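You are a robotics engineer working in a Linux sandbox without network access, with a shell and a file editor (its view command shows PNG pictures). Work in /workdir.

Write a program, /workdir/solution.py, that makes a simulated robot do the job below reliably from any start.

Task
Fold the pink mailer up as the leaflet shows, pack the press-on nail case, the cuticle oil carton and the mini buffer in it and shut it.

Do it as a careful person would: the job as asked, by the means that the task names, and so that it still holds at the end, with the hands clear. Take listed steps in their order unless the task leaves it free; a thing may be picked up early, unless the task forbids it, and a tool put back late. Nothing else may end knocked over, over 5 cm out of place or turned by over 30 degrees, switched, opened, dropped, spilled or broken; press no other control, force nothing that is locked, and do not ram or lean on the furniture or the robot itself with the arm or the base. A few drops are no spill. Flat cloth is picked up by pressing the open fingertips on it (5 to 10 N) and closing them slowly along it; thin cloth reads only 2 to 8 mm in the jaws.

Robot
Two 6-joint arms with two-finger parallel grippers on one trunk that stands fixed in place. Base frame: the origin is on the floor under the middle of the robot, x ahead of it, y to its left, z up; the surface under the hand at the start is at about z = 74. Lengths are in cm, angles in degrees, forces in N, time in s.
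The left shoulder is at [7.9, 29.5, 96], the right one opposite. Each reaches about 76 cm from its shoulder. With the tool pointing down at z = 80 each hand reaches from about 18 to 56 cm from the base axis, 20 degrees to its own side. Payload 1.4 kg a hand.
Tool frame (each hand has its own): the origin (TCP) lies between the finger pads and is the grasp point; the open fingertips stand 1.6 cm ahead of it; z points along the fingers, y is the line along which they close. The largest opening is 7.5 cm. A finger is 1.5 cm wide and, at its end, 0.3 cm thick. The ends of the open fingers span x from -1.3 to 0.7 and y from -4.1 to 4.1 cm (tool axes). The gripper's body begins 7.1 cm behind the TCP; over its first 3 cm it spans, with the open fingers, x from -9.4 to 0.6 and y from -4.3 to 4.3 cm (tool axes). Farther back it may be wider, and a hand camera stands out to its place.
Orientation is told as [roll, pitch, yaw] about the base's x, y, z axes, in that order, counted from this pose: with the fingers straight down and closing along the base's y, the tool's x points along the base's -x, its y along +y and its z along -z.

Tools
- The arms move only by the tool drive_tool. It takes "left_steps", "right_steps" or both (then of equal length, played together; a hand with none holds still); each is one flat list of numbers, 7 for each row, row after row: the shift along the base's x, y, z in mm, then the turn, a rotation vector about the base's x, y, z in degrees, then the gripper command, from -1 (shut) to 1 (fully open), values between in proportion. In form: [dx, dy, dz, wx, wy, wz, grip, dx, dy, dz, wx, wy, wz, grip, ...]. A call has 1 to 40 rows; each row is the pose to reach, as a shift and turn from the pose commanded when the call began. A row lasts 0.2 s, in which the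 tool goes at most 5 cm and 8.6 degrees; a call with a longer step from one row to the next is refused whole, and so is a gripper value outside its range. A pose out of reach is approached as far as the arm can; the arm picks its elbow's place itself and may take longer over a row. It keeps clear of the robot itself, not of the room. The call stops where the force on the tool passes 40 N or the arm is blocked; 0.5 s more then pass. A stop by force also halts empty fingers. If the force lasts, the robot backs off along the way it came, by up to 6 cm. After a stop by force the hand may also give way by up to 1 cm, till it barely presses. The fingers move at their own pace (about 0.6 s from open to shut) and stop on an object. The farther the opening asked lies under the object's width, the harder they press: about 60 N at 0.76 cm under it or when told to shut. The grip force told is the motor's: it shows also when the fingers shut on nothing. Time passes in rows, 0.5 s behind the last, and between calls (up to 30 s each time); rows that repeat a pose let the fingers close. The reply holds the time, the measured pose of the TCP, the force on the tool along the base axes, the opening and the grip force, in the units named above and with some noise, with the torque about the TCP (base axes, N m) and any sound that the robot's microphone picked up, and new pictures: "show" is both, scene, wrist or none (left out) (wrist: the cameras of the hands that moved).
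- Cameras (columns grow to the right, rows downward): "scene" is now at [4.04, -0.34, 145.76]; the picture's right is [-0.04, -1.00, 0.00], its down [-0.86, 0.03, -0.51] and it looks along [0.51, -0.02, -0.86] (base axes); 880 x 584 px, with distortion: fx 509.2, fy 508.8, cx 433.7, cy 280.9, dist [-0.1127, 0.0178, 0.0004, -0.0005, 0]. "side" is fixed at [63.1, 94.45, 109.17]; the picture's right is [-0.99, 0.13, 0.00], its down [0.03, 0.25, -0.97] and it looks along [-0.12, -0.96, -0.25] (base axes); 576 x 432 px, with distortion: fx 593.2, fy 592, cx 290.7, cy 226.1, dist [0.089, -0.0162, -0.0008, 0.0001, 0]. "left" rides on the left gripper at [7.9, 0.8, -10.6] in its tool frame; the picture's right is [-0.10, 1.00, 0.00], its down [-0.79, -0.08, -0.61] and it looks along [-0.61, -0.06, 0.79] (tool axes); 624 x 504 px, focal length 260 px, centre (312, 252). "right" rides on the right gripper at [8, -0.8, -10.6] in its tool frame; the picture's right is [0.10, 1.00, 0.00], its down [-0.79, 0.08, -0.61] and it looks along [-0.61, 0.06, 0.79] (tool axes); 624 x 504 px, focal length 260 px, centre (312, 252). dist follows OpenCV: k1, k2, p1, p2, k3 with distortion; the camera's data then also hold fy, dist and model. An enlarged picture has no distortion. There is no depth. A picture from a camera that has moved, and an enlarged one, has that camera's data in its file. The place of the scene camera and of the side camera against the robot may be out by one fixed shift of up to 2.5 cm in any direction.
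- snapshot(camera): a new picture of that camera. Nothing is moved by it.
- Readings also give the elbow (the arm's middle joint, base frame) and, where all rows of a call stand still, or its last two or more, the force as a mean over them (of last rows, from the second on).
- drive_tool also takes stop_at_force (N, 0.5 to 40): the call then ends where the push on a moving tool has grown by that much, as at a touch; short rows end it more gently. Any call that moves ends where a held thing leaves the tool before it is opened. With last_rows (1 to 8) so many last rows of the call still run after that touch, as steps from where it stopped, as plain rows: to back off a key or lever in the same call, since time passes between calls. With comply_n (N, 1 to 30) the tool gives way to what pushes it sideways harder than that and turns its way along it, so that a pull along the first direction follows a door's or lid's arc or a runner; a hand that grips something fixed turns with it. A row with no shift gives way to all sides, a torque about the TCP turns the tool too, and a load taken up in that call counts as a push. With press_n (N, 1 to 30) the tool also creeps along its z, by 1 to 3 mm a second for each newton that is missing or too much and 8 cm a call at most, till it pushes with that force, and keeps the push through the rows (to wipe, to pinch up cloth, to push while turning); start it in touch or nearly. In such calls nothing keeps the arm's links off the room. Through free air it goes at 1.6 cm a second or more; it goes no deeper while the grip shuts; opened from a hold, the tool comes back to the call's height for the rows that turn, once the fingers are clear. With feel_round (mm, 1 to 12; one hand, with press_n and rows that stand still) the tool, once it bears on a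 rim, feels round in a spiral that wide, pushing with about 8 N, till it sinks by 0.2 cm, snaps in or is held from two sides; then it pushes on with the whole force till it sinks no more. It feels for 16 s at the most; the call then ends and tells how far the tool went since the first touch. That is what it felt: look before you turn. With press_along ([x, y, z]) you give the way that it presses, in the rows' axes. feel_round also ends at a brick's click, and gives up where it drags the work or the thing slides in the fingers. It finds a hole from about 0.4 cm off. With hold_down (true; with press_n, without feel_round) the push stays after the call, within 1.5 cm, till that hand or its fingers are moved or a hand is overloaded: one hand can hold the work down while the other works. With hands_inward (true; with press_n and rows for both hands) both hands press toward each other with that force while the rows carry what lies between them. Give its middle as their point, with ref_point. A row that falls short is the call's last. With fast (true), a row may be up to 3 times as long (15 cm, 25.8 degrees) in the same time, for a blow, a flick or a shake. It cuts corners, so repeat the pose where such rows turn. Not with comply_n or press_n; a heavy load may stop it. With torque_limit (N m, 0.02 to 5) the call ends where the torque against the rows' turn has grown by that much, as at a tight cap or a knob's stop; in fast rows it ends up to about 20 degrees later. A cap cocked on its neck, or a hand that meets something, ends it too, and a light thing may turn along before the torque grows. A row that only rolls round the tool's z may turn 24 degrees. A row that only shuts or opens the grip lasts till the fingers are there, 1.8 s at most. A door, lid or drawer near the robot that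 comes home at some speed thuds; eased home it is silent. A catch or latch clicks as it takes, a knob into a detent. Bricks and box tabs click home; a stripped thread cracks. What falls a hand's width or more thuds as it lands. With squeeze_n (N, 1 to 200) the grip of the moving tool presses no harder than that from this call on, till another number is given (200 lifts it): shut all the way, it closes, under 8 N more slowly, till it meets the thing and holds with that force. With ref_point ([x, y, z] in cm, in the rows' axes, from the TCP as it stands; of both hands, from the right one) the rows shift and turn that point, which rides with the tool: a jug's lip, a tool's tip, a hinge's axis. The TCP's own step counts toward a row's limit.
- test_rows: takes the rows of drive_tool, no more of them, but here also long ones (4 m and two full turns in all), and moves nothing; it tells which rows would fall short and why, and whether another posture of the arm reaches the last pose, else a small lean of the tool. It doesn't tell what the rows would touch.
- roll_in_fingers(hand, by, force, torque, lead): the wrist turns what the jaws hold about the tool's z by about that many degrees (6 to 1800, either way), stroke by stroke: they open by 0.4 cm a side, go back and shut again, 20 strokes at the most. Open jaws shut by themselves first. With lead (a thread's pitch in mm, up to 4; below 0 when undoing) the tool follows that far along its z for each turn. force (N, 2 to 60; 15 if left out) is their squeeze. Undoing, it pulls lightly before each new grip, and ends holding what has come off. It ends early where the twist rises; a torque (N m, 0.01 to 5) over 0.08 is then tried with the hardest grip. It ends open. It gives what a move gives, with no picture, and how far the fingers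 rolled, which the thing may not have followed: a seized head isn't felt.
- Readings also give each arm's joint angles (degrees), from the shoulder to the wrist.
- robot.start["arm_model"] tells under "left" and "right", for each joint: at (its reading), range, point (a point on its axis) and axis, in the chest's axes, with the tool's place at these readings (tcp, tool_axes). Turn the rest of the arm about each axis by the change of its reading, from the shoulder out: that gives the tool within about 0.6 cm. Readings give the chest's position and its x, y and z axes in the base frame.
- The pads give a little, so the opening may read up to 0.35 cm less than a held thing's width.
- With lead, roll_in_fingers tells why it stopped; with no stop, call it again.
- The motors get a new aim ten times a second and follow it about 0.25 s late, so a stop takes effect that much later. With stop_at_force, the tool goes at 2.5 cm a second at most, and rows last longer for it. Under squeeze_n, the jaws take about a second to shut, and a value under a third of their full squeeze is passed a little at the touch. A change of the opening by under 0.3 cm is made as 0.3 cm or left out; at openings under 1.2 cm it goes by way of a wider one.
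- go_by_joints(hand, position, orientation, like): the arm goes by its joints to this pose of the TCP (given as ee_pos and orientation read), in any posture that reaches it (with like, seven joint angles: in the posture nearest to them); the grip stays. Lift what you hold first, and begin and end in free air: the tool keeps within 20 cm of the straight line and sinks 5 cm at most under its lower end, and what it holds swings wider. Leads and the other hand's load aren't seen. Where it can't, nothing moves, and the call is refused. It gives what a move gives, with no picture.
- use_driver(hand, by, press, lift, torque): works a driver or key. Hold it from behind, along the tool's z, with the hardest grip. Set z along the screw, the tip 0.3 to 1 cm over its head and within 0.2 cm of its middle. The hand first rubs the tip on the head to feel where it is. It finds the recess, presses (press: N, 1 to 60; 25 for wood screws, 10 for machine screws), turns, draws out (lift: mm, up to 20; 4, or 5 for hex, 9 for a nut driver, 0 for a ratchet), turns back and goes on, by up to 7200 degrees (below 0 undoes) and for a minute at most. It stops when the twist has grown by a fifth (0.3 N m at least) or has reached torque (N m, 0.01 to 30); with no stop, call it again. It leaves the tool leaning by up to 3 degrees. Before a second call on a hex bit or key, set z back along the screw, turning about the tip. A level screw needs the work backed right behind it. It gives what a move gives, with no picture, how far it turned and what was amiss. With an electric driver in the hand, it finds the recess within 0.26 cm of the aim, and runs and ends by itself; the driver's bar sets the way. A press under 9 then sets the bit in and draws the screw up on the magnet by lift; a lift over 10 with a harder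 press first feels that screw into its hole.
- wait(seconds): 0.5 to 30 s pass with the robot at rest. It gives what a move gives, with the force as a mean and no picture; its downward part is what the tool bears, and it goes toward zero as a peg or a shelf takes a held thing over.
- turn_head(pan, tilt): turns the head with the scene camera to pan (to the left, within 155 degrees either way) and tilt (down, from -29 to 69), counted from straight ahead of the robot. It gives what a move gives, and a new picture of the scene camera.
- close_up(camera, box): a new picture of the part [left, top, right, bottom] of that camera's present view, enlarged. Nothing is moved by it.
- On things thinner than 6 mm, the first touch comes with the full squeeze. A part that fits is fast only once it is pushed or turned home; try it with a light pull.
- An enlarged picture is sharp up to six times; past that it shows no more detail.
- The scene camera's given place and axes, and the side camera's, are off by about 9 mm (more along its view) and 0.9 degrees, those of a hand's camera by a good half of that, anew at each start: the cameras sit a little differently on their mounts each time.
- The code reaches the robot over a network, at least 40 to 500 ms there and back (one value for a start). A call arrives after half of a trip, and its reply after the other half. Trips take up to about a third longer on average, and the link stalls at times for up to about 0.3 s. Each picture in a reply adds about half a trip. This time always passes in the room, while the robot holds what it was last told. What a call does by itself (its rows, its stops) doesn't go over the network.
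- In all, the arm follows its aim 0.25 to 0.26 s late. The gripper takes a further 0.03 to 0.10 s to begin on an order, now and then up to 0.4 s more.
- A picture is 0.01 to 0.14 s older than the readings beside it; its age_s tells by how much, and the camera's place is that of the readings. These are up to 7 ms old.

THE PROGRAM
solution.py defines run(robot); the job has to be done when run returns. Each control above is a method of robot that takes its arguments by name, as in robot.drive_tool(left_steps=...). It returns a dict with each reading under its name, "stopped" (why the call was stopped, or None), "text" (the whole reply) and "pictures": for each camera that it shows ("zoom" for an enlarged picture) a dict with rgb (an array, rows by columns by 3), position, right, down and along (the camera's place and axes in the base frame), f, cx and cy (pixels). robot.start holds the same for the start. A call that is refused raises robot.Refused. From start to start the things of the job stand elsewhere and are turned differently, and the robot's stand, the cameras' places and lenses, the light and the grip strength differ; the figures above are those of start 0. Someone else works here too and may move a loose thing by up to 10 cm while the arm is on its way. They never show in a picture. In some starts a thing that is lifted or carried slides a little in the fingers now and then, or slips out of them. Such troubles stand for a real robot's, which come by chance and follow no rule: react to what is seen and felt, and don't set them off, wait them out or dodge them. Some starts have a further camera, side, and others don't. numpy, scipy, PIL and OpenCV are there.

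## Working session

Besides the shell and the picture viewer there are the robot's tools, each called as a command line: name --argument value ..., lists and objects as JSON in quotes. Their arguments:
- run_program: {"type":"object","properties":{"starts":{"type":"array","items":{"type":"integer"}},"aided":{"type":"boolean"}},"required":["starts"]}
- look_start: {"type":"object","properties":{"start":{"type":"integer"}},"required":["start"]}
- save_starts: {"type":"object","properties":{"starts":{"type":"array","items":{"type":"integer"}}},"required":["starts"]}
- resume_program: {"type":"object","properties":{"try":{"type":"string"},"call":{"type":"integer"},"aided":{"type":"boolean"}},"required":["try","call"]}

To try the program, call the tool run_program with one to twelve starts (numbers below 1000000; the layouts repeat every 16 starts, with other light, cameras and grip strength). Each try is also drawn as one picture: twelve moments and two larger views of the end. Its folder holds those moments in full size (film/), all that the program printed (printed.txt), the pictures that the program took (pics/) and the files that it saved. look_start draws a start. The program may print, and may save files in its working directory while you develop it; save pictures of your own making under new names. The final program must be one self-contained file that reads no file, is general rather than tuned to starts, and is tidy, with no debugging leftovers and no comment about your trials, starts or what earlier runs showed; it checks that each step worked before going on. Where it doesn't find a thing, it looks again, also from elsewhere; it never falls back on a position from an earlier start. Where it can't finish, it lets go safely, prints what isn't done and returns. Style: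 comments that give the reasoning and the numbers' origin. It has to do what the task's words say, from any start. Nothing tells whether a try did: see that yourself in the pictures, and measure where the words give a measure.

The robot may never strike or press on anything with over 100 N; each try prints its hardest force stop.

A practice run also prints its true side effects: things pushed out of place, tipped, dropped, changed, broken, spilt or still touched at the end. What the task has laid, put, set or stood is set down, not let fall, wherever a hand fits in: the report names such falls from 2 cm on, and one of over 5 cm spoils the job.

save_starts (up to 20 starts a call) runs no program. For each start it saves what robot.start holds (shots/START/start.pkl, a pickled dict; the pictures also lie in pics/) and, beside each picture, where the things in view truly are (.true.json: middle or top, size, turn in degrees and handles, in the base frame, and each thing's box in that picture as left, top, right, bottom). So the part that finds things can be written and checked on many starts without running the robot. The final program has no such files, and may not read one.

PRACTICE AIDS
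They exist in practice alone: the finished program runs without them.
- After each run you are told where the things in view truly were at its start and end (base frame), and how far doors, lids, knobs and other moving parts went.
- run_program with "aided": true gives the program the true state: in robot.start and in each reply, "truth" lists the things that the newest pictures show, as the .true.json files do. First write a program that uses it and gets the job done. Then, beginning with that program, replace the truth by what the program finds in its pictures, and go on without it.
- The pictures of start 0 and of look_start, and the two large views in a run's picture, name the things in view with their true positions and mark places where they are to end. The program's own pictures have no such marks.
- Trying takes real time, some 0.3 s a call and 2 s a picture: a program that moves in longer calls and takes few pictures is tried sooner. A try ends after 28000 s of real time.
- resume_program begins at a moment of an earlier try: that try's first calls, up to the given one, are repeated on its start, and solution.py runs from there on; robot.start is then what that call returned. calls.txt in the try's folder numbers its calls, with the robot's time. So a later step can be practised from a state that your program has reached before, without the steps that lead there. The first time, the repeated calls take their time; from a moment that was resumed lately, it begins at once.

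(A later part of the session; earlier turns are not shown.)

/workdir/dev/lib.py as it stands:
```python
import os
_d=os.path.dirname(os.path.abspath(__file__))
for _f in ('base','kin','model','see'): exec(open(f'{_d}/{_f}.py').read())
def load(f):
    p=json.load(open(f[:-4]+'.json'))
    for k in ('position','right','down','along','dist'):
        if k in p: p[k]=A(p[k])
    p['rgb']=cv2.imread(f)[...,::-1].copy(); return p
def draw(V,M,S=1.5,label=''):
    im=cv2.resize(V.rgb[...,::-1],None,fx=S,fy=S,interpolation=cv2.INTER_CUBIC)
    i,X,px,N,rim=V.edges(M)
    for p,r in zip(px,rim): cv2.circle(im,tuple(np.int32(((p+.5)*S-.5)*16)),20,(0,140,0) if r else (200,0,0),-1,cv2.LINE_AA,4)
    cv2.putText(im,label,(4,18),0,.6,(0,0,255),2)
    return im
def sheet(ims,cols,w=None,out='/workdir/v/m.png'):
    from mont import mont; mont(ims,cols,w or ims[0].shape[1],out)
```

```bash
cd /workdir/src; cat c_rig.py j_fold.py; cat t7.py
```

```text
# ---------------------------------------------------------------- moving

# Friction stops each joint this far short of its aim (read off aim and arrival in free moves, less a sixth).
SLACK = vec(0.28, 1.15, 0.85, 1.1, 1.0, 0.9)
# How far the joints' readings (degrees) and the head's camera (cm) are usually off, and the noise of a pose that a hand's camera gives.
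USUAL_ERROR, SIGHTING_NOISE = vec(0.5, 0.6, 0.5, 2.7, 1.3, 2.5, 1.2, 1.2, 0.8), vec(0.3, 0.3, 0.3, 0.8, 0.8, 0.8)
HARDEST = 24  # N; with the friction in the readings this stays under the robot's stop at 40
# A pose to reach (None keeps the last), the force of the fingertips there, and the mailer as it then is.
Step = namedtuple('Step', 'p R jaws push mailer', defaults=(None, None, None, ZERO, None))
# A pose as it is commanded, the hand's state with it, and the number of the step that it leads to.
Row = namedtuple('Row', 'p R jaws state step')


def in_small_steps(steps):
    """The same path with a step about every millimetre."""
    path = [steps[0]]
    for a, b in zip(steps, steps[1:]):
        turn, n = rotvec(b.R @ a.R.T), int(10 * norm(b.p - a.p)) + 1
        path += [Step(a.p + k * (b.p - a.p), spin(k * turn) @ a.R, a.jaws + k * (b.jaws - a.jaws), a.push + k * (b.push - a.push),
                      a.mailer.toward(b.mailer.angle, k)) for k in np.arange(1, n + 1) / n]
    return path


class Hand:
    """What is known of one hand. Poses are true ones: readings put right by the joints' bias and by what its camera last saw."""

    def __init__(self, name, reading):
        self.name = name
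        self.bias, self.shift, self.turn = np.zeros(6), np.zeros(3), np.eye(3)
        self.mounts, self.fixes, self.causes = [], np.zeros((0, 6)), np.zeros((0, 9))
        self.read(reading)
        self.jaws = self.opening
        self.resume()

    def read(self, reading):
        turned = Rotation.from_euler('xyz', reading[self.name + '_orientation'], degrees=True).as_matrix()
        self.raw = vec(reading[self.name + '_ee_pos']), turned @ np.diag([-1.0, 1.0, -1.0])
        self.readings = ik(self.name, *self.raw)[0]
        self.opening = reading[self.name + '_opening']
        self.force = vec(reading[self.name + '_ft_force'])

    def resume(self):
        """After a stop the robot's aim is where the hand is."""
        self.joints, self.heading, self.push = self.readings, np.zeros(6), ZERO

    def check_aim(self):
        """Rows count from the last command, so an error in what that was would last. In free air it shows, beyond 4 mm of friction."""
        self.joints = self.readings + (self.joints - self.readings) * 0.4 / max(norm(self.pose[0] - self.aim[0]), 0.4)

    def pose_at(self, joints):
        p, R = fk(self.name, joints + self.bias)
        return p + self.shift, self.turn @ R

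    @property
    def pose(self):
        return self.pose_at(self.readings)

    @property
    def aim(self):
        return self.pose_at(self.joints)

    @property
    def state(self):
        return self.joints, self.heading, self.push

    def errors(self):
        """The joints' bias and the head's offset that best explain all that the camera has shown so far."""
        A, y = self.causes, (self.fixes / SIGHTING_NOISE).ravel()
        return np.split(np.linalg.solve(A.T @ A + np.diag(USUAL_ERROR ** -2), A.T @ y), [6])

    def put_right(self, shift, turn):
        p, R = self.pose[0] + shift, turn @ self.pose[1]
        self.fixes = np.vstack([self.fixes, np.r_[p - self.raw[0], rotvec(R @ self.raw[1].T)]])
        self.causes = np.vstack([self.causes, np.c_[slopes(self.name, self.readings), np.eye(6, 3)] / SIGHTING_NOISE[:, None]])
        self.bias = self.errors()[0]
        expected, Q = fk(self.name, self.readings + self.bias)
        self.shift, self.turn = p - expected, R @ Q.T

    def forget_posture(self):
        """What the bias does not explain holds only near the posture in which it was seen."""
        self.shift, self.turn = self.errors()[1], np.eye(3)

    def command(self, p, R, push):
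        q = ik(self.name, p - self.shift, self.turn.T @ R)[0] - self.bias
        self.heading = np.clip(self.heading + (q - self.joints) / 0.15, -1, 1)
        self.joints, self.push = q, push
        return self.commanded()

    def commanded(self):
        """Each joint is led by its slack and by what it yields to the push, so that the hand keeps its pose."""
        q = self.joints + SLACK * self.heading + give(self.name, self.joints, self.push)
        # Where a wrist joint would pass its limit, the whole hand is shifted instead.
        (p, R), (_, Q) = fk(self.name, q), fk(self.name, np.r_[q[:3], np.clip(q[3:], RANGES[3:, 0] + 2, RANGES[3:, 1] - 2)])
        return p + TIP * (R - Q)[:, 2], Q


class Rig:
    """The robot's calls, and the newest readings."""

    def __init__(self, robot):
        self.robot = robot
        self.hands = {name: Hand(name, robot.start) for name in HANDS}
        self.clicks = 0

    def call(self, name, **args):
        try:
            reply = getattr(self.robot, name)(**args)
        except self.robot.Refused as refusal:
            self.resume()
            raise Failed(f'the robot refused a call: {refusal}') from refusal
        for hand in self.hands.values():
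            if hand.name + '_ee_pos' in reply:
                hand.read(reply)
        self.clicks += sum(line.count('click') for line in reply['text'].splitlines() if 'heard' in line)
        return reply

    def resume(self):
        """A stop of one hand resets the aim of the other too."""
        for hand in self.hands.values():
            hand.resume()

    def picture(self, camera):
        return self.call('snapshot', camera=camera)['pictures'][camera]

    def rows(self, hand, steps, stride):
        """Rows through steps, by stride cm a row at most; 3.5 N of push count as a centimetre."""
        rows = [Row(*hand.commanded(), hand.jaws, hand.state, 0)]
        for number, step in enumerate(steps):
            (p, R), push = hand.aim, hand.push
            shift, turn = (ZERO if step.p is None else step.p - p), (ZERO if step.R is None else rotvec(step.R @ R.T))
            hand.jaws = hand.jaws if step.jaws is None else step.jaws
            n = int(max(norm(shift + (step.push - push) / 3.5) / stride, norm(turn) / 7) - 1e-3) + 1
            for k in np.arange(1, n + 1) / n:
                (a, Ra), (b, Rb) = rows[-1][:2], hand.command(p + shift * k, spin(turn * k) @ R, push + (step.push - push) * k)
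                w = rotvec(Rb @ Ra.T)
                parts = int(max(norm(b - a) / 4.9, norm(w) / 8.5)) + 1
                rows += [Row(a + (b - a) * j, spin(w * j) @ Ra, hand.jaws, hand.state, number) for j in np.arange(1, parts + 1) / parts]
        return rows

    def move(self, name, steps, stride=2.5, rest=0, **options):
        hand = self.hands[name]
        rows = self.rows(hand, steps, stride)
        rows += rows[-1:] * rest
        for first in range(0, len(rows) - 1, 40):
            reply = self.drive(name, rows[first:first + 41], **options)
            short = re.search(r'out of reach.*?\(row (\d+): (.*?);', reply['text'])
            if reply['stopped']:
                self.resume()
                # Card that open jaws lean on counts as held, and the robot stops when it gives way. That is no harm.
                left = re.search(r'row (\d+).*held thing left', reply['stopped'])
                if left and hand.jaws > 0:
                    return self.move(name, steps[rows[first + int(left[1])].step:], stride, rest, **options)
                raise Failed(f"the {name} hand stopped: {reply['stopped']}")
            if short:
                p, R, _, (hand.joints, hand.heading, hand.push), _ = rows[first + int(short[1]) - 1]
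                if 'meet' in short[2]:
                    # Right at the robot's guard the next move might be refused too.
                    away = vec(2, 0, 0) if 'body' in short[2] else vec(0, -2 * MIRROR[name], 0)
                    self.drive(name, [(p, R), (p + away, R, hand.jaws)])
                    hand.joints = hand.joints + ik(name, p + away, R)[0] - ik(name, p, R)[0]
                raise OutOfReach(f'the {name} hand fell short: {short[2]}')

    def drive(self, name, rows, **options):
        """One call, from the pose in the first row through the poses and openings in the others."""
        p0, R0 = rows[0][:2]
        numbers = [float(v) for p, R, jaws, *_ in rows[1:] for v in (*(10 * (p - p0)), *rotvec(R @ R0.T), np.clip(2 * jaws / WIDE - 1, -1, 1))]
        return self.call('drive_tool', **{name + '_steps': numbers}, **options)

    def go(self, name, p=None, R=None, jaws=None, push=ZERO, **options):
        self.move(name, [Step(p, R, jaws, push)], **options)

    def follow(self, name, steps, pace=1.3, most=4.5, finger=ZERO):
        """Work along a path against a load that is only roughly known. Gives the mailer as far as it was bent.

        The aim gains a pace with each call, but in the direction that the path has where the lagging hand truly is.
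        If only one finger works, its side is given, so that the jaws may open or close on the way.
        """
        hand, path = self.hands[name], in_small_steps(steps)
        P = vec([step.p + fingertip(step.R, step.jaws, finger) for step in path])
        along = np.r_[0, np.cumsum(norm(np.diff(P, axis=0)))]
        tangents, i, lag, force, aside = unit(np.gradient(P, axis=0)), 0, 0.0, 0.0, np.zeros(3)
        while along[-1] - along[i] > 0.25 and lag < most and norm(hand.push) < HARDEST - 2 and norm(hand.force) < 29:
            k = min(np.searchsorted(along, along[i] + pace), len(P) - 1)
            soft, ahead = compliance(name, ik(name, path[k].p, path[k].R)[0]), tangents[k]
            # The arm is far stiffer in some directions, so the push that would undo a lag is kept within 30 degrees of the path.
            way = np.linalg.solve(soft, ahead)
            way = ahead + at_most(way / (way @ ahead) - ahead, 0.58)
            push = at_most(path[k].push + force * way + at_most(np.linalg.solve(soft, aside), 8), HARDEST)
            try:
                self.move(name, [path[k]._replace(push=push)], stride=0.7)
            except OutOfReach:
                lag = most
            tip = hand.pose[0] + fingertip(hand.pose[1], hand.opening, finger)
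            i += np.argmin(norm(P[i:k + 25] - tip))
            behind = max(along[k] - along[i], 0.3) if k == len(P) - 1 else along[k] - along[i]
            lag, force, aside = lag + behind, force + behind / (ahead @ soft @ way), aside + 0.6 * (P[i] - tip)
            aside = at_most(aside - tangents[i] * (aside @ tangents[i]), 2.5)
        return path[i].mailer

    def settle(self, name, step, within=0.2, tries=2):
        """Add what the hand still lacks of a pose to its aim. More than friction explains is a touch, and is left."""
        hand = self.hands[name]
        for _ in range(tries):
            p, R = hand.pose
            error = rotvec(step.R @ R.T)
            if norm(step.p - p) > 1.3 or (norm(step.p - p) < within and norm(error) < 2.5):
                break
            self.go(name, hand.aim[0] + 0.9 * (step.p - p), spin(0.7 * error) @ hand.aim[1], push=hand.push)


# ---------------------------------------------------------------- folding

UPRIGHT_BACK = 86


class Folder(Bench):
    """Bending the creases. Each method ends by measuring what it has bent."""

    def bent(self, state, *names):
        """Expect the creases to spring back from the angles that they have in a state."""
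        rests = {name: np.sign(state.angle[name]) * springs_back_to(abs(state.angle[name])) for name in names}
        self.mailer = self.mailer.but(**{name: max(rest, self.mailer.angle[name], key=abs) for name, rest in rests.items()})

    def flip(self, name, holds, force):
        plan = self.prepare([flip_up(name, force)], holds)
        rig, hand, out = self.rig, plan.hand, self.mailer.crease(name)[1]
        self.look(hand)
        rig.move(hand, plan.steps(self.mailer)[1:2])
        self.look(hand)
        steps = plan.steps(self.mailer)
        rig.settle(hand, steps[1], tries=1)
        rig.go(OTHER[hand], push=-20 * UP + brace(steps))
        with suppress(OutOfReach):
            rig.move(hand, steps[2:], stride=0.35)
        rig.move(hand, [Step(steps[-1].p + 4 * out), Step(steps[0].p + out + 2 * UP)])
        rig.go(OTHER[hand], push=-20 * UP)
        self.bent(steps[-2].mailer, name)
        self.measure(hand, **{name: 10})

    def beside_edge(self, plan):
        """Stand a finger on the table, or at the height of a raised edge, just outside that edge."""
        steps = plan.steps(self.mailer)
        self.rig.move(plan.hand, [steps[0], Step(steps[1].p + 1.5 * UP)])
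        self.rig.move(plan.hand, steps[1:2], stride=0.35)
        if steps[1].push.any():
            self.feel(plan.hand, TABLE, 0.6)
            self.rig.move(plan.hand, [Step(steps[1].p + 0.1 * UP)])
        return steps

    def slip_under(self, hand, steps):
        """A leaning finger that is pushed along the table digs in, so it goes a little above it."""
        over = Step(steps[2].p + 0.9 * UP, steps[2].R)
        self.rig.move(hand, [Step(steps[1].p + 1.3 * UP), Step(steps[2].p + 1.3 * UP), over], stride=0.7)
        self.rig.settle(hand, over)
        self.rig.move(hand, [steps[2]._replace(p=self.hands[hand].aim[0] - 0.9 * UP, R=None)], stride=0.5)

    def get_under(self, ways, holds):
        """One hand rocks the mailer back, the other puts a finger under a flat panel, and the first holds the base."""
        rig, plan = self.rig, self.plan(ways, holds)
        hand, other, start = plan.hand, plan.hold.hand, plan.steps(self.mailer)[2]
        rock = alone(self.space, self.mailer, plan.hold.way.after, other, body(hand, start.p, start.R, WIDE)[:2], plan.hold.steps(self.mailer)[0].R)
        self.let_go()
        self.park(hand)
        self.approach(rock)
        self.look(other, back=5, lid=8)
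        self.approach(plan)
        self.look(hand)
        steps, rocking = self.beside_edge(plan), rock.steps(self.mailer)
        rig.move(other, rocking[:1])
        rig.move(other, rocking[1:], stride=0.5)
        rig.settle(other, rocking[-1])
        self.slip_under(hand, steps)
        rig.move(other, rocking[1::-1], stride=0.7)
        self.hold(plan.hold, look=False)
        return plan, steps

    def sweep(self, name, ways, holds, most=4.5):
        """Gives the angle to which the panel was bent."""
        if AFTER_ROCKING in holds:
            plan, steps = self.get_under(ways, holds)
        else:
            plan = self.prepare(ways, holds)
            self.look(plan.hand, **{name: 5})
            steps = self.beside_edge(plan)
        rig, hand, holding = self.rig, plan.hand, plan.hold.steps(self.mailer)[-1].push
        rig.go(OTHER[hand], push=holding + brace(steps))
        rig.move(hand, steps[2:3], stride=0.35, rest=2)
        reached = rig.follow(hand, steps[2:], most=most, finger=self.mailer.crease(name)[1])
        self.bent(reached, name)
        # Back the way it came, until the panel has stopped following.
        back = [Step(step.p, step.R) for step in steps[-2:1:-1] if self.mailer.angle[name] - 20 < step.mailer.angle[name] <= reached.angle[name]]
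        rig.move(hand, back)
        rig.go(hand, self.hands[hand].aim[0] + 3 * self.mailer.across(name)[0] + 2 * UP)
        rig.go(OTHER[hand], push=-17 * UP)
        # Near its end the front wall presses its ears backward against the side flaps.
        ears = dict.fromkeys(sorted(carried_by(name) - {name}), 11)
        self.mailer = self.mailer.but(**{ear: min(self.mailer.angle[ear], np.interp(reached.angle[name], (140, 160), (0, -36))) for ear in ears})
        self.measure(hand, **{name: 26}, **ears)
        return reached.angle[name]

    def back_wall(self):
        plan = self.prepare(Z_FOLDS, [BY_BACK])
        rig, hand = self.rig, plan.hand
        self.look(hand, wingR=6)
        steps = self.grip(plan, 'wingR')
        rig.go(OTHER[hand], push=-21 * UP + brace(steps))
        reached = rig.follow(hand, steps, pace=1.6, most=6)
        self.bent(reached, 'back', 'lid')
        (Q, t), (held, at) = self.mailer.frame('wingR'), steps[-1].mailer.frame('wingR')
        p, R = t + Q @ held.T @ (steps[-1].p - at), Q @ held.T @ steps[-1].R
        back = [step._replace(push=ZERO) for step in steps[::-1] if self.mailer.angle['back'] < step.mailer.angle['back'] < reached.angle['back']]
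        rig.move(hand, back + [Step(p, R)], stride=1.5)
        rig.go(hand, jaws=3.5)
        rig.go(hand, p - 6 * R[:, 2])
        rig.go(OTHER[hand], push=-17 * UP)

    def swing(self, name, holds):
        plan = self.prepare([swing_in(name)], holds)
        rig, hand, wall = self.rig, plan.hand, PANELS[name][0]
        self.look(hand, **{name: 6, wall: 6})
        steps = plan.steps(self.mailer)
        rig.move(hand, steps[:2], stride=1.5)
        reached = rig.follow(hand, steps[1:], pace=1.8, most=2.5)
        self.bent(reached, name)
        back = [Step(step.p, step.R) for step in steps[-2:0:-1] if self.mailer.angle[name] - 35 < step.mailer.angle[name] <= reached.angle[name]]
        rig.move(hand, back, stride=1.5)
        p, R = self.hands[hand].aim
        rig.go(hand, p - 6 * R[:, 2], stride=1.5)
        expected, loose = self.mailer.angle[name], {wall: 6} if self.mailer.angle[wall] < 75 and wall == 'back' else {}
        # The last of the push has leant a loose back wall over to about 50 degrees.
        self.mailer = self.mailer.but(**dict.fromkeys(loose, 51))
        self.measure(hand, **{name: 24}, **loose)
        # An ear that has stuck on the base will spring back yet.
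        self.mailer = self.mailer.but(**{name: min(self.mailer.angle[name], expected + 20)})

    def tilt_for(self, plan, side):
        """The holding hand tilts the mailer by 8 degrees, so that the other can put its finger under the side flap."""
        (p, R), Q, pivot = self.hands[plan.hold.hand].aim, rot(-SIGN[side] * self.mailer.v, 8), self.mailer.at(-SIGN[side] * 9.82, 0)
        self.rig.go(plan.hold.hand, pivot + Q @ (p - pivot), Q @ R, push=-5 * UP, stride=1)
        self.slip_under(plan.hand, plan.steps(self.mailer))
        self.rig.go(plan.hold.hand, p, R, push=-10 * UP, stride=0.7)

    def check_ears(self, side, holds):
        """An ear that is left outside could not be put right once the tabs are in. Gives the plan for the side wall."""
        plan = self.prepare([roll_over(side)], holds)
        self.measure(plan.hand, **{'fear' + side: 20, 'bear' + side: 20})
        return plan

    def side_wall(self, side, holds):
        plan, ears = self.check_ears(side, holds), ('fear' + side, 'bear' + side)
        # Once the other side has locked the walls, an ear that stands out over the flap can't give way to it.
        for ear in ears if self.mailer.stands('L') and self.mailer.angle['outer' + side] < 20 else ():
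            if self.mailer.angle[ear] < 81:
                self.swing(ear, holds)
                plan = self.check_ears(side, holds)
        if min(self.mailer.angle[ear] for ear in ears) < 60:
            raise Failed('an ear is not turned in')
        rig, hand, (outer, top, inner) = self.rig, self.hands[plan.hand], wall_creases(side)
        inward, by_ear = -SIGN[side] * self.mailer.u, plan.hold.way is AT_EAR
        start, steps = self.mailer, plan.steps(self.mailer)
        rig.move(hand.name, steps[:2], stride=1.2)
        if start.angle[outer] < 10:
            self.tilt_for(plan, side)
        half = next(k for k, step in enumerate(steps) if k > 1 and step.mailer.angle[outer] > 87)
        if half > 2:
            if by_ear and start.angle[ears[1]] < 95:
                # The flap would jam under an ear that stands out over it, unless that ear's end is lifted.
                self.lean_back(77)
            reached = rig.follow(hand.name, steps[2:half + 1], 2, finger=-inward if steps[2].jaws else inward)
            self.mailer = self.mailer.but(**{name: reached.angle[name] for name in (outer, top, inner)})
            if by_ear:
                # Even a degree past upright, the back wall's corner would stand under the side wall's top.
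                self.lean_back(UPRIGHT_BACK)
            # The wrist has turned far, and its error with it.
            self.measure(hand.name, **{outer: 24, inner: 24})
            if self.mailer.angle[outer] < 60:
                raise Failed('the outer wall did not rise')
            steps = plan.steps(start.moved(self.mailer.centre, self.mailer.yaw))
        rig.follow(hand.name, steps[half:-1], 2, 3, inward)
        with suppress(OutOfReach):
            rig.move(hand.name, steps[-1:], stride=0.5)  # the closing jaws make up for a small shortfall
        p, R = hand.pose
        rig.go(hand.name, p - (hand.opening - 3 * CARD) / 2 * inward, R, 0, -4 * UP, rest=5)
        if hand.opening > 2 * CARD:
            self.mailer = self.mailer.but(**dict.fromkeys(wall_creases(side), 90))
        self.seat_tabs(hand)

    def seat_tabs(self, hand):
        """The full squeeze takes the tabs past their slots. They find them as it eases and the fingers slide down."""
        rig, clicks, (p, R) = self.rig, self.rig.clicks, hand.pose
        for again in (False, True):
            with suppress(Failed):
                if again:
                    # The fingers may have stood on the base, or the grip may not have eased.
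                    rig.go(hand.name, jaws=1.8, squeeze_n=200, rest=2)
                    rig.go(hand.name, p + 0.5 * UP, R)
                    rig.go(hand.name, jaws=0, rest=4)
                    p, R = hand.pose
                for squeeze in (10, 6, 3.5, 2):
                    rig.go(hand.name, p, R, push=-(15 - squeeze / 2) * UP, squeeze_n=squeeze, stride=1, rest=2)
            rig.go(hand.name, *hand.pose, push=-4 * UP)
            if rig.clicks > clicks:
                break
        rig.go(hand.name, jaws=2.8, squeeze_n=200, rest=2)
        rig.go(hand.name, hand.aim[0] - 8 * R[:, 2])

    def squeeze_wall(self, side):
        plan = self.prepare([take_wall('outer' + side, [(SIGN[side] * 11.9, v) for v in (-2, 2)])], [])
        self.look(plan.hand)
        self.grip(plan, 'outer' + side)
        self.seat_tabs(self.hands[plan.hand])

    def press_tabs(self, side, u, force):
        plan = self.prepare([press_top(side, u, force)], [])
        hand = self.hands[plan.hand]
        self.look(hand.name)
        steps = plan.steps(self.mailer)
        self.rig.move(hand.name, steps[1:2])
        self.rig.settle(hand.name, steps[1], within=0.12, tries=3)
        self.touch_down(hand.name, Step(), steps[2]._replace(p=hand.aim[0] - UP, R=None))
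        self.rig.move(hand.name, steps[1::-1])

    def twist(self, ways, **rests):
        """Bend a flap of the lid by pinching it and turning the wrist. rests are the angles that this should leave."""
        plan = self.prepare(ways, ON_BOX)
        rig, hand, name = self.rig, plan.hand, plan.way.pinched
        self.look(hand, **{'lid': 8, name: 8})
        steps = self.grip(plan, name)
        for step in steps[1:-1]:
            rig.move(hand, [step], stride=1.2)
        self.mailer = self.mailer.but(**rests)
        rig.go(hand, jaws=4.5, rest=2)
        rig.move(hand, steps[-1:])
        self.measure(hand, **{'lid': 12, name: 15})

    def hem(self, way, name):
        """Get the jaws astride a fold of the lid."""
        plan = self.prepare([way], ON_BOX)
        rig, hand = self.rig, plan.hand
        self.look(hand, **{'lid': 6, name: 6})
        steps = plan.steps(self.mailer)
        rig.move(hand, steps[:2])
        rig.settle(hand, steps[1])
        rig.follow(hand, steps[1:5], pace=1.5, most=3)
        return plan, steps

    def refold_wing(self, name):
        plan, steps = self.hem(refold(name), name)
        self.rig.go(plan.hand, jaws=steps[5].jaws, rest=3)
        self.mailer = steps[-1].mailer
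        self.rig.move(plan.hand, steps[-2:-1], stride=0.8, rest=2)
        self.rig.move(plan.hand, steps[-1:])

    def over_fold(self, hand, state):
        """See that the jaws are astride the fold between lid and tuck flap. Gives how far they reach over it."""
        self.mailer = state.moved(self.mailer.centre, self.mailer.yaw)
        self.measure(hand.name, lid=8, tuck=20)
        (p, R), (fold, along, face) = hand.pose, self.mailer.crease('tuck')
        depth = (fold - p - TIP * R[:, 2]) @ along
        if depth < 2 or (p - fold) @ face < -0.3:
            raise Failed('the jaws did not get over the fold')
        return depth

    def take_lid(self):
        """Bring the lid half down by its fold with the tuck flap. Gives the hand, and the steps that shut it from that grip."""
        plan, steps = self.hem(tuck_in(), 'tuck')
        hand, rest = self.hands[plan.hand], self.mailer.angle['lid']

        def steps_from(state):
            way = tuck_in(self.over_fold(hand, state))
            return list(way.steps(self.mailer.but(lid=rest), way.turn[plan.i], way.spot[plan.i]))
        steps = steps_from(steps[4].mailer)
        self.mailer = self.rig.follow(hand.name, [steps[4]._replace(push=steps[5].push), *steps[5:10]], 2.2, 4, self.mailer.v)
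        if self.mailer.angle['lid'] < 32:
            raise Jammed('a wing has caught on its side wall')
        # The hand on the lid holds the mailer now, and a wing needs the room where the other one is.
        self.let_go()
        self.park(OTHER[hand.name])
        return hand, steps_from(self.mailer)[9:]

    def shut(self, force):
        rig, (hand, steps) = self.rig, self.take_lid()
        if rig.follow(hand.name, steps[:4], 1.3, 4, self.mailer.v).angle['lid'] < 65:
            raise Failed('the lid did not go down')
        for step in steps[4:]:
            rig.move(hand.name, [step], stride=0.8)
            if hand.pose[0][2] > step.p[2] + 1.8:
                raise Failed('the tuck flap did not go in')
        self.press_home(hand, force)

    def press_again(self, force):
        plan = self.prepare([press_lid()], [])
        self.look(plan.hand, lid=8)
        self.rig.move(plan.hand, plan.steps(self.mailer)[1:], stride=0.6)
        self.press_home(self.hands[plan.hand], force)

    def press_home(self, hand, force):
        # The lid counts as ajar until it is seen to have stayed down.
        self.mailer = self.mailer.but(lid=66, tuck=98)
        self.rig.go(hand.name, push=-force * UP, stride=0.6, rest=3)
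        p, R = hand.pose
        self.rig.move(hand.name, [Step(p, R), Step(p + 11 * UP)], stride=0.7)


from lib import *
import glob,re
def tr(f):
    T=pickle.load(open(f,'rb'))['T']; m=T['pink mailer']; M=Mailer(m['centre'],m['yaw']); return vec([[*M.local(vec(T[g]['centre']))[:2],wrap(T[g]['yaw']-m['yaw'],180)] for g in GOODS]),M.pose
for d in sorted(glob.glob('/workdir/runs/1[34][017]_start*')):
    L=open(d+'/log.txt').read(); li=re.findall(r'(\d+) look_in',L)
    if len(li)<3 or '130_' in d: continue
    fs=[f for f in sorted(glob.glob(d+'/view*.pkl')) if int(f[-9:-5])>=int(li[0])]; a,pa=tr(fs[0]); out=''
    for f in fs[1:]:
        b,pb=tr(f); k=(np.abs(a[:,:2]).max(1)<9)&(norm((b-a)[:,:2])>.35)
        if k.any():
            n=int(f[-9:-5]); w=[l for l in L.splitlines() if re.match(r'\d+ (SLIDE|PLAN)',l) and int(l.split()[0])<n][-1].split()
            out+=f" |{n} {w[1] if w[1]=='SLIDE' else w[2]}{w[-3] if w[1]=='SLIDE' else ''} {(pb-pa).round() if w[1]=='SLIDE' else ''}"+''.join(f' {"CKB"[i]}{(b-a)[i,:2].round(1)}' for i in np.flatnonzero(k))
        a,pa=b,pb
    print(d[-3:],b[:,0].round(1),' '.join(out.split()))
```

```bash
cd /workdir/src; python3 t7.py; cat tt2; cat lg; cat ov
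```

```text
t64 [-2.9 -1.4  5.7] |658 look_in C[-0. 1.2] K[1. 0.4] |702 look_in K[-1. -0.2] B[-0.6 0.6]
t66 [-3.2 -1.9  5.4] |592 look_in K[-0.9 -0.2]
t68 [-3.5 -1.9  5.1] |642 look_in C[-0.3 1.2] K[-0.6 0.5] |681 look_in B[-1.3 -0.4]
t71 [-2.7 -1.3  5.4] |621 look_in C[0.1 0.8] K[-0.4 -0.3]
t72 [-1.7 -1.6  5.6] |570 look_in C[0.3 0.7] K[-0.6 0.1] |610 look_in B[-0.6 -0.6]
t73 [-2.8 -1.4  5.5] |632 look_in K[-0.6 -0.1]
t74 [-3.3 -2.1  5.5] |695 look_in C[-0. 0.8] K[-1.9 -0.3] |723 look_in B[-0.3 -0.6]
t75 [-2.5 -1.4  5.6] |661 look_in K[-0.1 -0.7] |705 look_in B[ 0.3 -1.3]
t76 [-3.7 -2.1  5.3] |655 look_in C[0.1 1. ] K[-1.2 -0.1] |683 look_in B[-0.1 -1.3]
t77 [-1.8 -1.7  5.8] |814 look_in B[-0.6 0.8] |869 SLIDE[4 [ -2. 8. -61.] B[0.7 0.1]
t79 [-2.  -1.7  5.5] |667 look_in C[0.1 0.3] K[-0.8 0.1] |695 look_in B[-0.3 0.2]
t80 [-2.5 -1.5  5.3] |586 look_in C[0. 1.5] K[0.5 0.8] |630 look_in B[-0.9 0.4]
t81 [-2.8 -2.3  5.7] |606 look_in C[0.1 0.8] K[-0.6 -0.3] |635 look_in B[-0.1 -0.8]
t83 [-3.1 -1.9  5.6] |555 look_in C[0.1 0.7] K[-0.5 0.1] |585 look_in B[-0.3 -0.8]
t84 [-2.4 -2.2  5.1] |604 look_in K[-0.7 0.5] |644 look_in B[-0.7 -0. ]
t85 [-3.  -2.1  5.7] |572 look_in C[0.1 1.1] K[-1.1 0.3] |599 look_in B[-0.5 -0.7]
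t86 [-2.7 -2.4  5.7] |592 look_in C[0.2 0.7] K[-1.6 -0. ] |620 look_in K[-0.4 -0. ] B[ 0. -1.4]
t90 [-2.8 -2.5  5.8] |561 look_in K[-1.7 -0.2] |589 look_in B[-0. -0.7]
t92 [-3.8 -2.5  5.2] |540 look_in C[-0.1 1.1] K[-1.2 -0.1] |567 look_in B[-1.1 -0.1] |670 tuck_in C[-0.1 0.4] B[0.2 0.3]
t93 [-2.8 -1.8  5.5] |550 look_in K[0.5 0.3] |578 look_in B[-0.2 -0.8]
t94 [-3.5 -2.6  6.5] |539 look_in C[-0.2 1.3] |566 look_in B[0.6 0.7] |577 SLIDE[6.5 [ 1. 11. -73.] K[-0.4 -0.3]
t95 [-2.8 -2.5  5.3] |615 look_in C[-0.1 0.5] K[-1.1 -0.1] |643 look_in B[-0.7 -0.1]
103 [-4.6 -3.2  6.4] |552 look_in C[-0.1 1.1] K[-0.4 0.3] |602 look_in B[0.9 0.1] |613 SLIDE[6.5 [ 3. 12. -60.] C[-1.2 -0.7] K[-0.8 -0.5]
105 [-3.3 -3.2  6.2] |562 look_in K[-1.6 -0.3] |589 look_in B[ 0.5 -0.4] |600 SLIDE[6.5 [ 1. 9. -79.] C[-1.5 -0.5] K[-1.1 -0.9] B[-0.2 0.3]
106 [-2.5 -2.2  5.2] |636 look_in C[0. 0.5] K[-0.8 0. ] |664 look_in B[ 0.1 -1. ]
107 [-2.4 -2.   5.7] |660 look_in C[0.2 1.2] K[-0.5 0.1] |689 look_in B[-0.3 -0.8]
108 [-3.6 -2.1  5.4] |542 look_in K[-0.8 0.2] |570 look_in B[-0.8 -1.1]
109 [-3.3 -1.9  5.1] |645 look_in C[0.1 0.5] |673 look_in B[-0.6 -0.5]
111 [-2.7 -2.2  5.4] |586 look_in K[-0.6 0. ] |614 look_in B[-0.7 0.6]
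t96 [-3.3 -1.5  6. ] |559 look_in C[-0.1 0.9] K[0.4 0.4] |699 tuck_in C[-0.5 0.2]
t98 [-2.8 -2.   5.5] |567 look_in C[0.2 0.8] K[-0.9 -0.5]
t99 [-3.4 -2.9  5.4] |535 look_in C[0. 0.6] K[-1.4 0.1] |563 look_in B[-0.6 -0.7] |663 tuck_in C[-0.5 -0.1] K[-0.4 -0.4]
#!/bin/bash
awk -v a=$2 -v b=$3 '$1>=a && $1<=b' /workdir/runs/$1/trace.txt | sed -E 's/push\[-?0 -?0 -?0\] //; s/ g[0-9.]+//; s/push/p/; s/tip//; s/lag//' | cut -c1-${W:-150}
#!/bin/bash
# lg RUN [from [to]] : log without routine looks
awk -v a=${2:-0} -v b=${3:-99999} '{n=($1=="=="||$1==">>")?$2:$1; if(n+0>0)m=n+0} m>=a&&m<=b' /workdir/runs/$1/log.txt | grep -vE "^[0-9]+ (feel|look . by[01]\.. [^~{]*$)" | sed -E 's/ hand out of reach.*row [0-9]+://; s/ by([0-9.]+) \[[^]]*\]\[[^]]*\]/ \1/; s/ d\[[^]]*\]-?[0-2]( |$)/ /; s/(PLAN [a-z_]+ [-0-9.]+ .) .*(\| .).*/\1\2/; s/\(([0-9]+)s, t=[0-9]+\)/\1s/' | sed -E 's/ (top|inner)[RL]~90.[0-9]+//g' | cut -c1-${W:-150}
#!/usr/bin/env python3
import sys,re,glob
for run in sys.argv[1:]:
  for d in sorted(glob.glob(f'/workdir/runs/{run}*'),key=lambda d:int(d.split('start')[1])):
    o=[]
    for l in open(d+'/log.txt'):
        m=re.match(r'== (\d+) (.*) \(',l)
        if m:
            w=m[2].split(); k={'find':'find','bend':w[2] if len(w)>2 else '','raise':w[2] if len(w)>2 else '','turn':'ear','roll':'side','pack':w[-1],'put':'tray','set':'sq','shut':'lid'}.get(w[0],w[0]); o.append(f'{k}@{m[1]}')
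        elif l.startswith(('Trying','While','CRASH')): o.append('!['+l.split(': ',1)[-1].strip().replace('the ','')[:60]+']')
    print(d.split('/')[-1][4:]+':',' '.join(o))
```

```bash
cd /workdir/src; ./lg 141_start103 595 625; ./tt2 141_start103 603 616; echo; ./lg 141_start105 585 605;  ./tt2 141_start105 590 602; echo; ./lg 141_start108 565 590; ./tt2 141_start108 571 584; cat z_debug.py
```

```text
600 PLAN look_in 2.5 r [0 0] z[0 0 -1] x[1 -0 0]
602 look_in buffer[6.4 1 0.3]-88 true[6.5 1.1 0.3]-88 t0 True
== 602 set the wings square 2041s
602 SLIDE [36.3 -22.7 -80.4] [40 -9 -140] [6.5 -8.6] front
604 look r 0.3 front~90/89 
608 grip front 0.3
614 stock {x=39.0 y=-11.0 yaw=-140}
614 PLAN refold 0.5 r| l
616 look l 0.4 front~90/90 
619 grip front 0.22
622 look r 0.5 lid~-66/-67 wingR~83/84 {lid=-67 TILT 2}
625-630 follow wingR 136/138 [5 -2.4 4.3] {wingR=138 TILT 1}
603 r [6.4 -5.9 8.8] [0.1 -0 0.1] [-0 -0 0] F[-1 5 -0] o4.51
605 r [6.5 -6.6 2.7] [0 0.7 0.2] [1 0 0] F[1 1 2] o4.51
606 r [6.5 -5.3 2.9] [0 0.1 0.1] [0 0 1] F[-0 -3 0] o4.51
607 r [6.4 -5.9 3] [0.1 0.2 0] [0 -0 0] F[-1 4 -3] o4.51
608 r [6.4 -6.1 3] [0.1 0.4 0] [0 -0 0] F[-1 4 -0] o0.3
609 r [-13.8 -3.3 2.9] [-0.9 0.7 0.1] [1 2 -0] p[0 0 -2] F[5 -5 2] o0.3
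610 r [8.3 -5.3 2.7] [-0.8 -0.2 0.2] [-0 2 0] F[-1 -1 0] o3.0
611 r [7.4 -5.2 8.8] [-0 -0.3 0.1] [-0 -0 0] F[1 1 -4] o3.0
612 r [24.3 26.8 37.5] [-0 0.1 -0] [0 -0 0] F[-1 -1 -3] o7.51
615 l [4.4 -6 8.8] [-0.4 0.1 0] [-0 0 0] F[-0 -10 -1] o4.48

587 PLAN look_in 2.5 r [0 0] z[0 0 -1] x[1 -0 0]
589 look_in buffer[6 -0.1 0.3]-88 true[6.1 -0.3 0.3]-89 t0 True
== 589 bend the tuck flap 2322s
589 SLIDE [38.5 -18.1 -80.6] [40 -9 -160] [6.5 -8.6] front
591 look r 0.3 front~90/89 
595 grip front 0.28
601 stock {back=90 lid=-67 x=39.6 y=-9.4 yaw=-160}
601 PLAN carry 0.6 r| l
590 r [6.3 -5.8 8.9] [0.2 -0.1 -0.1] [-0 -0 -0] F[-1 6 -0] o4.5
592 r [6.6 -6.5 2.9] [-0.1 0.6 -0] [1 0 0] F[1 1 3] o4.5
593 r [6.4 -5.4 2.9] [0 0.1 -0] [-0 0 0] F[1 -5 2] o4.5
594 r [6.5 -6.2 2.8] [0 0.4 0.1] [0 0 0] F[-1 5 -3] o4.5
595 r [6.5 -6.2 2.9] [0 0.4 -0] [0 0 -0] F[0 3 -0] o0.28
596 r [-13.1 -4.5 2.9] [-0.2 -0 0] [1 -0 -1] p[0 0 -2] F[-1 6 2] o0.28
597 r [6.8 -5.6 2.9] [-0.3 -0.2 0] [0 1 0] F[7 2 1] o2.98
598 r [6.2 -5.7 8.9] [0.2 0 -0] [0 -0 0] F[-0 1 -3] o2.98
599 r [14 33.5 37.6] [-0.4 0.1 -0.2] [-1 1 0] F[-2 -1 -2] o7.5
602 l [-9.5 -4.2 9.8] [0.1 -0.1 -0.1] [0 -0 -0] F[6 -4 2] o0.0

567 PLAN look_in 2.5 r [0 0] z[0 0 -1] x[1 -0 0]
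570 look_in buffer[5.1 0.2 0.3]-89 true[5.1 0.2 0.3]-89 t0 True
== 570 put the tray back 2012s
570 PLAN press_on 2.5 l [-2.5 -4.5] z[-0.1 0.5 -0.9] x[0.2 -0.8 -0.5]
573 look_at True 0.4
581 stock 
582 goods tray[-29 22.9 0]46
== 582 bend the tuck flap 2041s
582 SLIDE [40.1 -12.4 -100.7] [40 -6 -160] [6.5 -8.6] front
584 look r 0.5 front~90/89 
588 grip front 0.21
571 r [32.4 4.4 37.3] [0.1 0.4 0.1] [0 0 0] F[-1 -0 -4] o7.49
572 l [-27.9 4.2 6.1] [0 0.3 0.6] [1 0 -1] F[-1 -1 3] o7.5
574 l [-27.9 3.8 0.9] [0 0.7 0.8] [2 -0 0] F[0 2 2] o7.5
575 l [-27.9 4.2 0.6] [-0 0.3 0.1] [1 -0 -0] p[0 0 -6] F[0 -1 13] o7.49
576 l [-27.8 4.1 0.4] [-0 0.4 0.3] [1 -0 -0] p[0 0 -10] F[0 0 16] o7.49
577 l [-27.8 18.6 0.5] [0.1 -1.2 0.3] [-2 -1 0] p[0 6 -10] F[-1 -11 8] o7.5
578 l [-28.1 18.1 2.9] [0.3 0.5 1.5] [1 -1 -0] F[0 -2 -4] o7.5
579 l [-56.2 -12.2 37.2] [-0.1 0.1 0.3] [0 0 0] F[-2 5 6] o7.5
583 r [6.6 -5.7 8.7] [-0.1 -0.2 0.2] [-0 0 -0] F[1 1 3] o4.49
import pickle, time, zlib, base64, traceback, builtins
np.set_printoptions(precision=1, suppress=True, linewidth=200)
RESUME=None; STOP_AT=None; MAX_TIME=9000; K0=None; WATCH=None
SHORT={'fw':'front','bw':'back','lfe':'fearL','rfe':'fearR','lbe':'bearL','rbe':'bearR','low':'outerL','row':'outerR','lwt':'topL','rwt':'topR','liw':'innerL','riw':'innerR','l':'lid','llw':'wingL','rlw':'wingR','tf':'tuck'}
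LOG=open('log.txt','w',buffering=1)
def print(*a): builtins.print(' '.join(' '.join(map(str,a)).split()).replace('[ ','[').replace('. ',' ').replace('.]',']').replace(' ]',']'),file=LOG)
class Spy:
    def __init__(s,robot):
        s._r=robot; s.n=0; s.T={}; s.start=robot.start; s.Refused=robot.Refused; s.take(robot.start); s.t=0
    def take(s,r):
        for t in r.get('truth',[]): s.T[t['name']]=t
        s.g={h:r.get(h+'_grasp_force') for h in HANDS} if 'left_grasp_force' in r else s.__dict__.get('g',{})
        s.t=r.get('t',0) or s.__dict__.get('t',0)
    def __getattr__(s,k):
        f=getattr(s._r,k)
        def call(**kw):
            s.n+=1; r=f(**kw); s.take(r)
            ex=' / '.join(l for l in r['text'].split('\n') if not l.startswith(('t:','left_','right_','chest','head pan','left joints allow','right joints allow','picture','truth','stops so far')) and l.strip())
            if ex and k=='drive_tool': print(' >>',s.n,ex[:150])
            return r
        return call
def holds_table():
    return {**{k:v for k,v in globals().items() if isinstance(v,Way)},**{k+n:w for k,v in globals().items() if isinstance(v,dict) and k.isupper() for n,w in v.items() if isinstance(w,Way)},**{f'BOX{n}':w for n,w in enumerate(ON_BOX)}}
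def enc(o):
    if isinstance(o,Way): return ('#way',[k for k,v in holds_table().items() if v is o][0])
    if type(o).__name__ in ('Hand','Space','Table','Map','Thing','Mailer','Plan'): return ('#obj',type(o).__name__,enc(o.__dict__))
    if isinstance(o,dict): return {k:enc(v) for k,v in o.items()}
    if isinstance(o,np.ndarray) and o.size>9999: return ('#zero',o.shape) if o.ndim==3 else o.round(1).clip(-30,30)
    return o
def dec(o):
    if isinstance(o,dict): return {k:dec(v) for k,v in o.items()}
    if isinstance(o,tuple) and o and isinstance(o[0],str):
        if o[0]=='#way': return holds_table()[o[1]]
        if o[0]=='#zero': return np.zeros(o[1],np.uint8)
        if o[0]=='#obj': c=globals()[o[1]]; x=c.__new__(c); x.__dict__.update(dec(o[2])); return x.but() if o[1]=='Mailer' else x
    return o
class Quit(Exception): pass
class J(Job):
    def __init__(s,robot):
        st=pickle.loads(zlib.decompress(base64.b64decode(RESUME))) if RESUME and robot.start.get('t',1)>0 else None
        if st: robot.start.update({h+k:v for h in HANDS for k,v in (('_ee_pos',(30,0,90)),('_orientation',(0,0,0)),('_opening',0),('_ft_force',(0,0,0))) if h+k not in robot.start})
        if st: robot.start['pictures']={h:dict(rgb=np.full((99,99,3),128,np.uint8),position=vec(50,0,130),along=-UP,right=vec(0,-1,0),down=vec(-1,0,0),f=50,cx=50,cy=50) for h in HANDS}
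        s.spy=Spy(robot); super().__init__(s.spy); s.marks={}; s.old={}; s.t0=time.time(); s.k=0; s.k0=0
        if st:
            s.spy.n=st['n']; s.spy.T={**st['T'],**s.spy.T}; s.k0=K0 or st['k']; d=dec(st['job'])
            for h in HANDS:
                H=s.hands[h]; H.__dict__.update(d['hands'][h].__dict__)
                if len(H.causes)!=6*len(H.fixes): H.fixes=H.fixes[:0]; H.readings=ik(h,*H.raw)[0]
            s.space.__dict__.update(d['space'].__dict__); s.__dict__.update({k:v for k,v in d.items() if k not in ('hands','space')})
            if s.mailer: s.old=dict(s.mailer.angle)
            if not isinstance(s.tray_home,Thing): s.tray_home=s.space.things[TRAY]
            s.woods={h:w if np.ndim(w)==2 else [w] for h,w in s.woods.items()}
        f0=s.rig.follow
        def follow(name,steps,*a,**kw):
            n=s.spy.n; M=f0(name,steps,*a,**kw); k=[k for k in PANELS if abs(steps[0].mailer.angle[k]-steps[-1].mailer.angle[k])>1]
            if s.spy.T: s.rig.picture(name)
            print(f' {n}-{s.spy.n} follow',*[f'{c} {M.angle[c]:.0f}/{s.true().angle[c]:.0f}' for c in k],s.hands[name].force@M.R,s.changes()); return M
        s.rig.follow=follow; m0=s.rig.move; TR=open('trace.txt','w',buffering=1)
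        def move(name,steps,*a,**kw):
            try: m0(name,steps,*a,**kw)
            finally:
                h,M=s.hands[name],s.mailer; ex=''
                if WATCH and WATCH(s,name): s.rig.picture(name); ex=s.changes()
                if M: builtins.print(' '.join(f"{s.spy.n} {name[0]} tip{M.local(h.pose[0]+TIP*h.pose[1][:,2])} lag{(h.aim[0]-h.pose[0])@M.R} {(rotvec(h.aim[1]@h.pose[1].T)@M.R).round()} push{(h.push@M.R).round()} F{(h.force@M.R).round()} o{h.opening} g{s.spy.g.get(name)} {ex}".split()).replace('[ ','[').replace('. ',' ').replace('.]',']').replace(' ]',']'),file=TR)
        s.rig.move=move
    def true(s):
        T=s.spy.T
        if not T: return s.mailer
        m=T['pink mailer']
        return Mailer(m['centre'],m['yaw'],**{SHORT[''.join(w[0] for w in n.split()[2:])]:t['now'] for n,t in T.items() if 'now' in t and n.startswith('pink mailer')})
    def changes(s):
        M=s.true(); now={**M.angle,'x':M.centre[0]*3,'y':M.centre[1]*3,'yaw':M.yaw}; d={k:v for k,v in now.items() if abs(v-s.old.get(k,0))>2}; s.old.update(d); t=s.spy.T and s.spy.T['pink mailer']['tilt']
        return '{'+' '.join([f'{k}={v/3:.1f}' if k in 'xy' else f'{k}={v:.0f}' for k,v in d.items()]+[f'TILT {t}']*bool(t))+'}' if d or t else ''
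    def errors(s,creases=()):
        T,M=s.true(),s.mailer; e=M.centre-T.centre
        return ' '.join([f'{k}~{M.angle[k]:.0f}/{T.angle[k]:.0f}' for k in PANELS if k in creases or abs(M.angle[k]-T.angle[k])>6+6*(k[:3] in('top','inn'))]+[f'd{e[:2]}{wrap(M.yaw-T.yaw):.0f}',s.changes()])
    def draw(s,view,M,tag=''):
        im=view.rgb[...,::-1].copy(); im[view.blind>0]=im[view.blind>0]*.7
        i,X,px,N,rim,*_=view.edges(M)
        for p,r in zip(px,rim): cv2.circle(im,tuple(np.int32(p*16)),20,(0,140,0) if r else (200,0,0),-1,cv2.LINE_AA,4)
        for t in s.space.things.values():
            if (unit(t.corners()-view.camera['position'])@view.camera['along']).min()>.3:
                for p in project(view.camera,t.corners()): cv2.circle(im,tuple(np.int32(p*16)),30,(0,0,255),-1,cv2.LINE_AA,4)
        cv2.imwrite(f'fit{s.spy.n:04d}{tag}.jpg',im)
    def keep(s,view,tag):
        pickle.dump(dict(cam={k:v for k,v in view.given.items() if k!='rgb'},jpg=cv2.imencode('.jpg',view.rgb[...,::-1],[1,97])[1],blind=np.packbits(view.blind>0),pivot=view.pivot,turn=view.turn,shift=view.shift,
            M=enc(s.mailer),T=s.spy.T,wood=s.wood),open(f'view{s.spy.n:04d}{tag}.pkl','wb')); s.views[tag[0]=='h']=view; return view
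    views={}
    def hand_view(s,name,*a): return s.keep(super().hand_view(name,*a),name[0])
    def head_view(s,*a,**k): return s.keep(super().head_view(*a,**k),'h')
    def seen(s,f,name,creases):
        h=s.hands[name]; a=h.pose[0]
        try: return getattr(super(),f)(name,**creases)
        finally:
            s.draw(s.views[0],s.mailer)
            if f=='measure': s.draw(s.views[1],s.mailer,'h')
            print(f' {s.spy.n} {f} {name[0]} by{norm(h.pose[0]-a):.1f} {h.pose[0]-h.raw[0]}{rotvec(h.pose[1]@h.raw[1].T).round()}',s.errors(creases))
    def look(s,name,**creases): return s.seen('look',name,creases)
    def measure(s,name,**creases): s.seen('measure',name,creases)
    def take_stock(s,**creases):
        super().take_stock(**creases); s.draw(s.views[1],s.mailer,'h'); print(f' {s.spy.n} stock',s.errors(creases))
    def tell(s,t):
        T=s.spy.T; n=t.name
        return f"{n.split()[-1]}{s.mailer.local(t.centre)}{wrap(t.yaw-s.mailer.yaw,180):.0f}"+(f" true{s.true().local(T[n]['centre']-t.size*UP/2)}{wrap(T[n]['yaw']-s.true().yaw,180):.0f} t{T[n]['tilt']}" if n in T else '')
    def find_goods(s):
        super().find_goods(); s.draw(s.views[1],s.mailer,'h'); print(f' {s.spy.n} goods',*map(s.tell,s.space.things.values()))
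    def look_in(s,name):
        try: t=super().look_in(name); print(f' {s.spy.n} look_in',s.tell(t),name in s.packed); return t
        finally: s.draw(s.views[0],s.mailer)
    def in_hand(s,name,thing,*a):
        r=super().in_hand(name,thing,*a); print(f' {s.spy.n} in_hand',(r.centre-thing.centre)@thing.R); return r
    def look_at(s,name,thing,radius):
        h=s.hands[name]; a=h.shift; r=super().look_at(name,thing,radius); print(f' {s.spy.n} look_at {r} by{norm(h.shift-a):.1f} {h.shift}{rotvec(h.turn).round()}'); return r
    def feel(s,name,level,most):
        e=super().feel(name,level,most); print(f' {s.spy.n} feel {e:.2f}'); return e
    def hold(s,plan,**k):
        a=s.mailer.pose; b=plan.steps(s.mailer)[-1].mailer.pose
        if apart(a,b)>.1: print(f'{s.spy.n} SLIDE',a,b,plan.way.spot[plan.i],plan.way.pinched or plan.steps(s.mailer)[-1].jaws)
        return super().hold(plan,**k)
    def grip(s,plan,name):
        r=super().grip(plan,name); print(f' {s.spy.n} grip {name} {s.hands[plan.hand].opening}'); return r
    def plan(s,ways,holds):
        plan=super().plan(ways,holds); M=s.mailer
        def say(pl):
            R=M.R.T@pl.steps(M)[-1].R; return f'{pl.hand[0]} {pl.way.spot[pl.i]} z{R[:,2]} x{R[:,0]}'
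        print(f'{s.spy.n} PLAN {plan.way.steps.__qualname__.split(".")[0]} {plan.room:.1f}',say(plan),'| '+say(plan.hold) if plan.hold else ''); return plan
    def finish(s,stage):
        s.k+=1
        if s.k<s.k0: return []
        if STOP_AT and STOP_AT in stage[0][0]: s.mark(stage[0][0]); raise Quit
        return super().finish(stage)
    def attempt(s,text,work,creases):
        s.mark(text)
        if time.time()-s.t0>MAX_TIME: raise Quit
        super().attempt(text,work,creases)
    def mark(s,tag):
        job={k:v for k,v in s.__dict__.items() if k not in ('tidying','spy','rig','marks','old','t0','k','k0')}
        s.marks[s.spy.n]=base64.b64encode(zlib.compress(pickle.dumps(dict(n=s.spy.n,T=s.spy.T,k=s.k,job=enc(job)))))
        pickle.dump(s.marks,open('state.pkl','wb')); print(f'== {s.spy.n} {tag} ({time.time()-s.t0:.0f}s, t={s.spy.t:.0f})'); s.last=tag
def run(robot):
    j=J(robot)
    try: j.do()
    except Quit: pass
    except Exception: print('CRASH',traceback.format_exc()[-700:])
    builtins.print(open('log.txt').read().splitlines()[-1][-300:])
```

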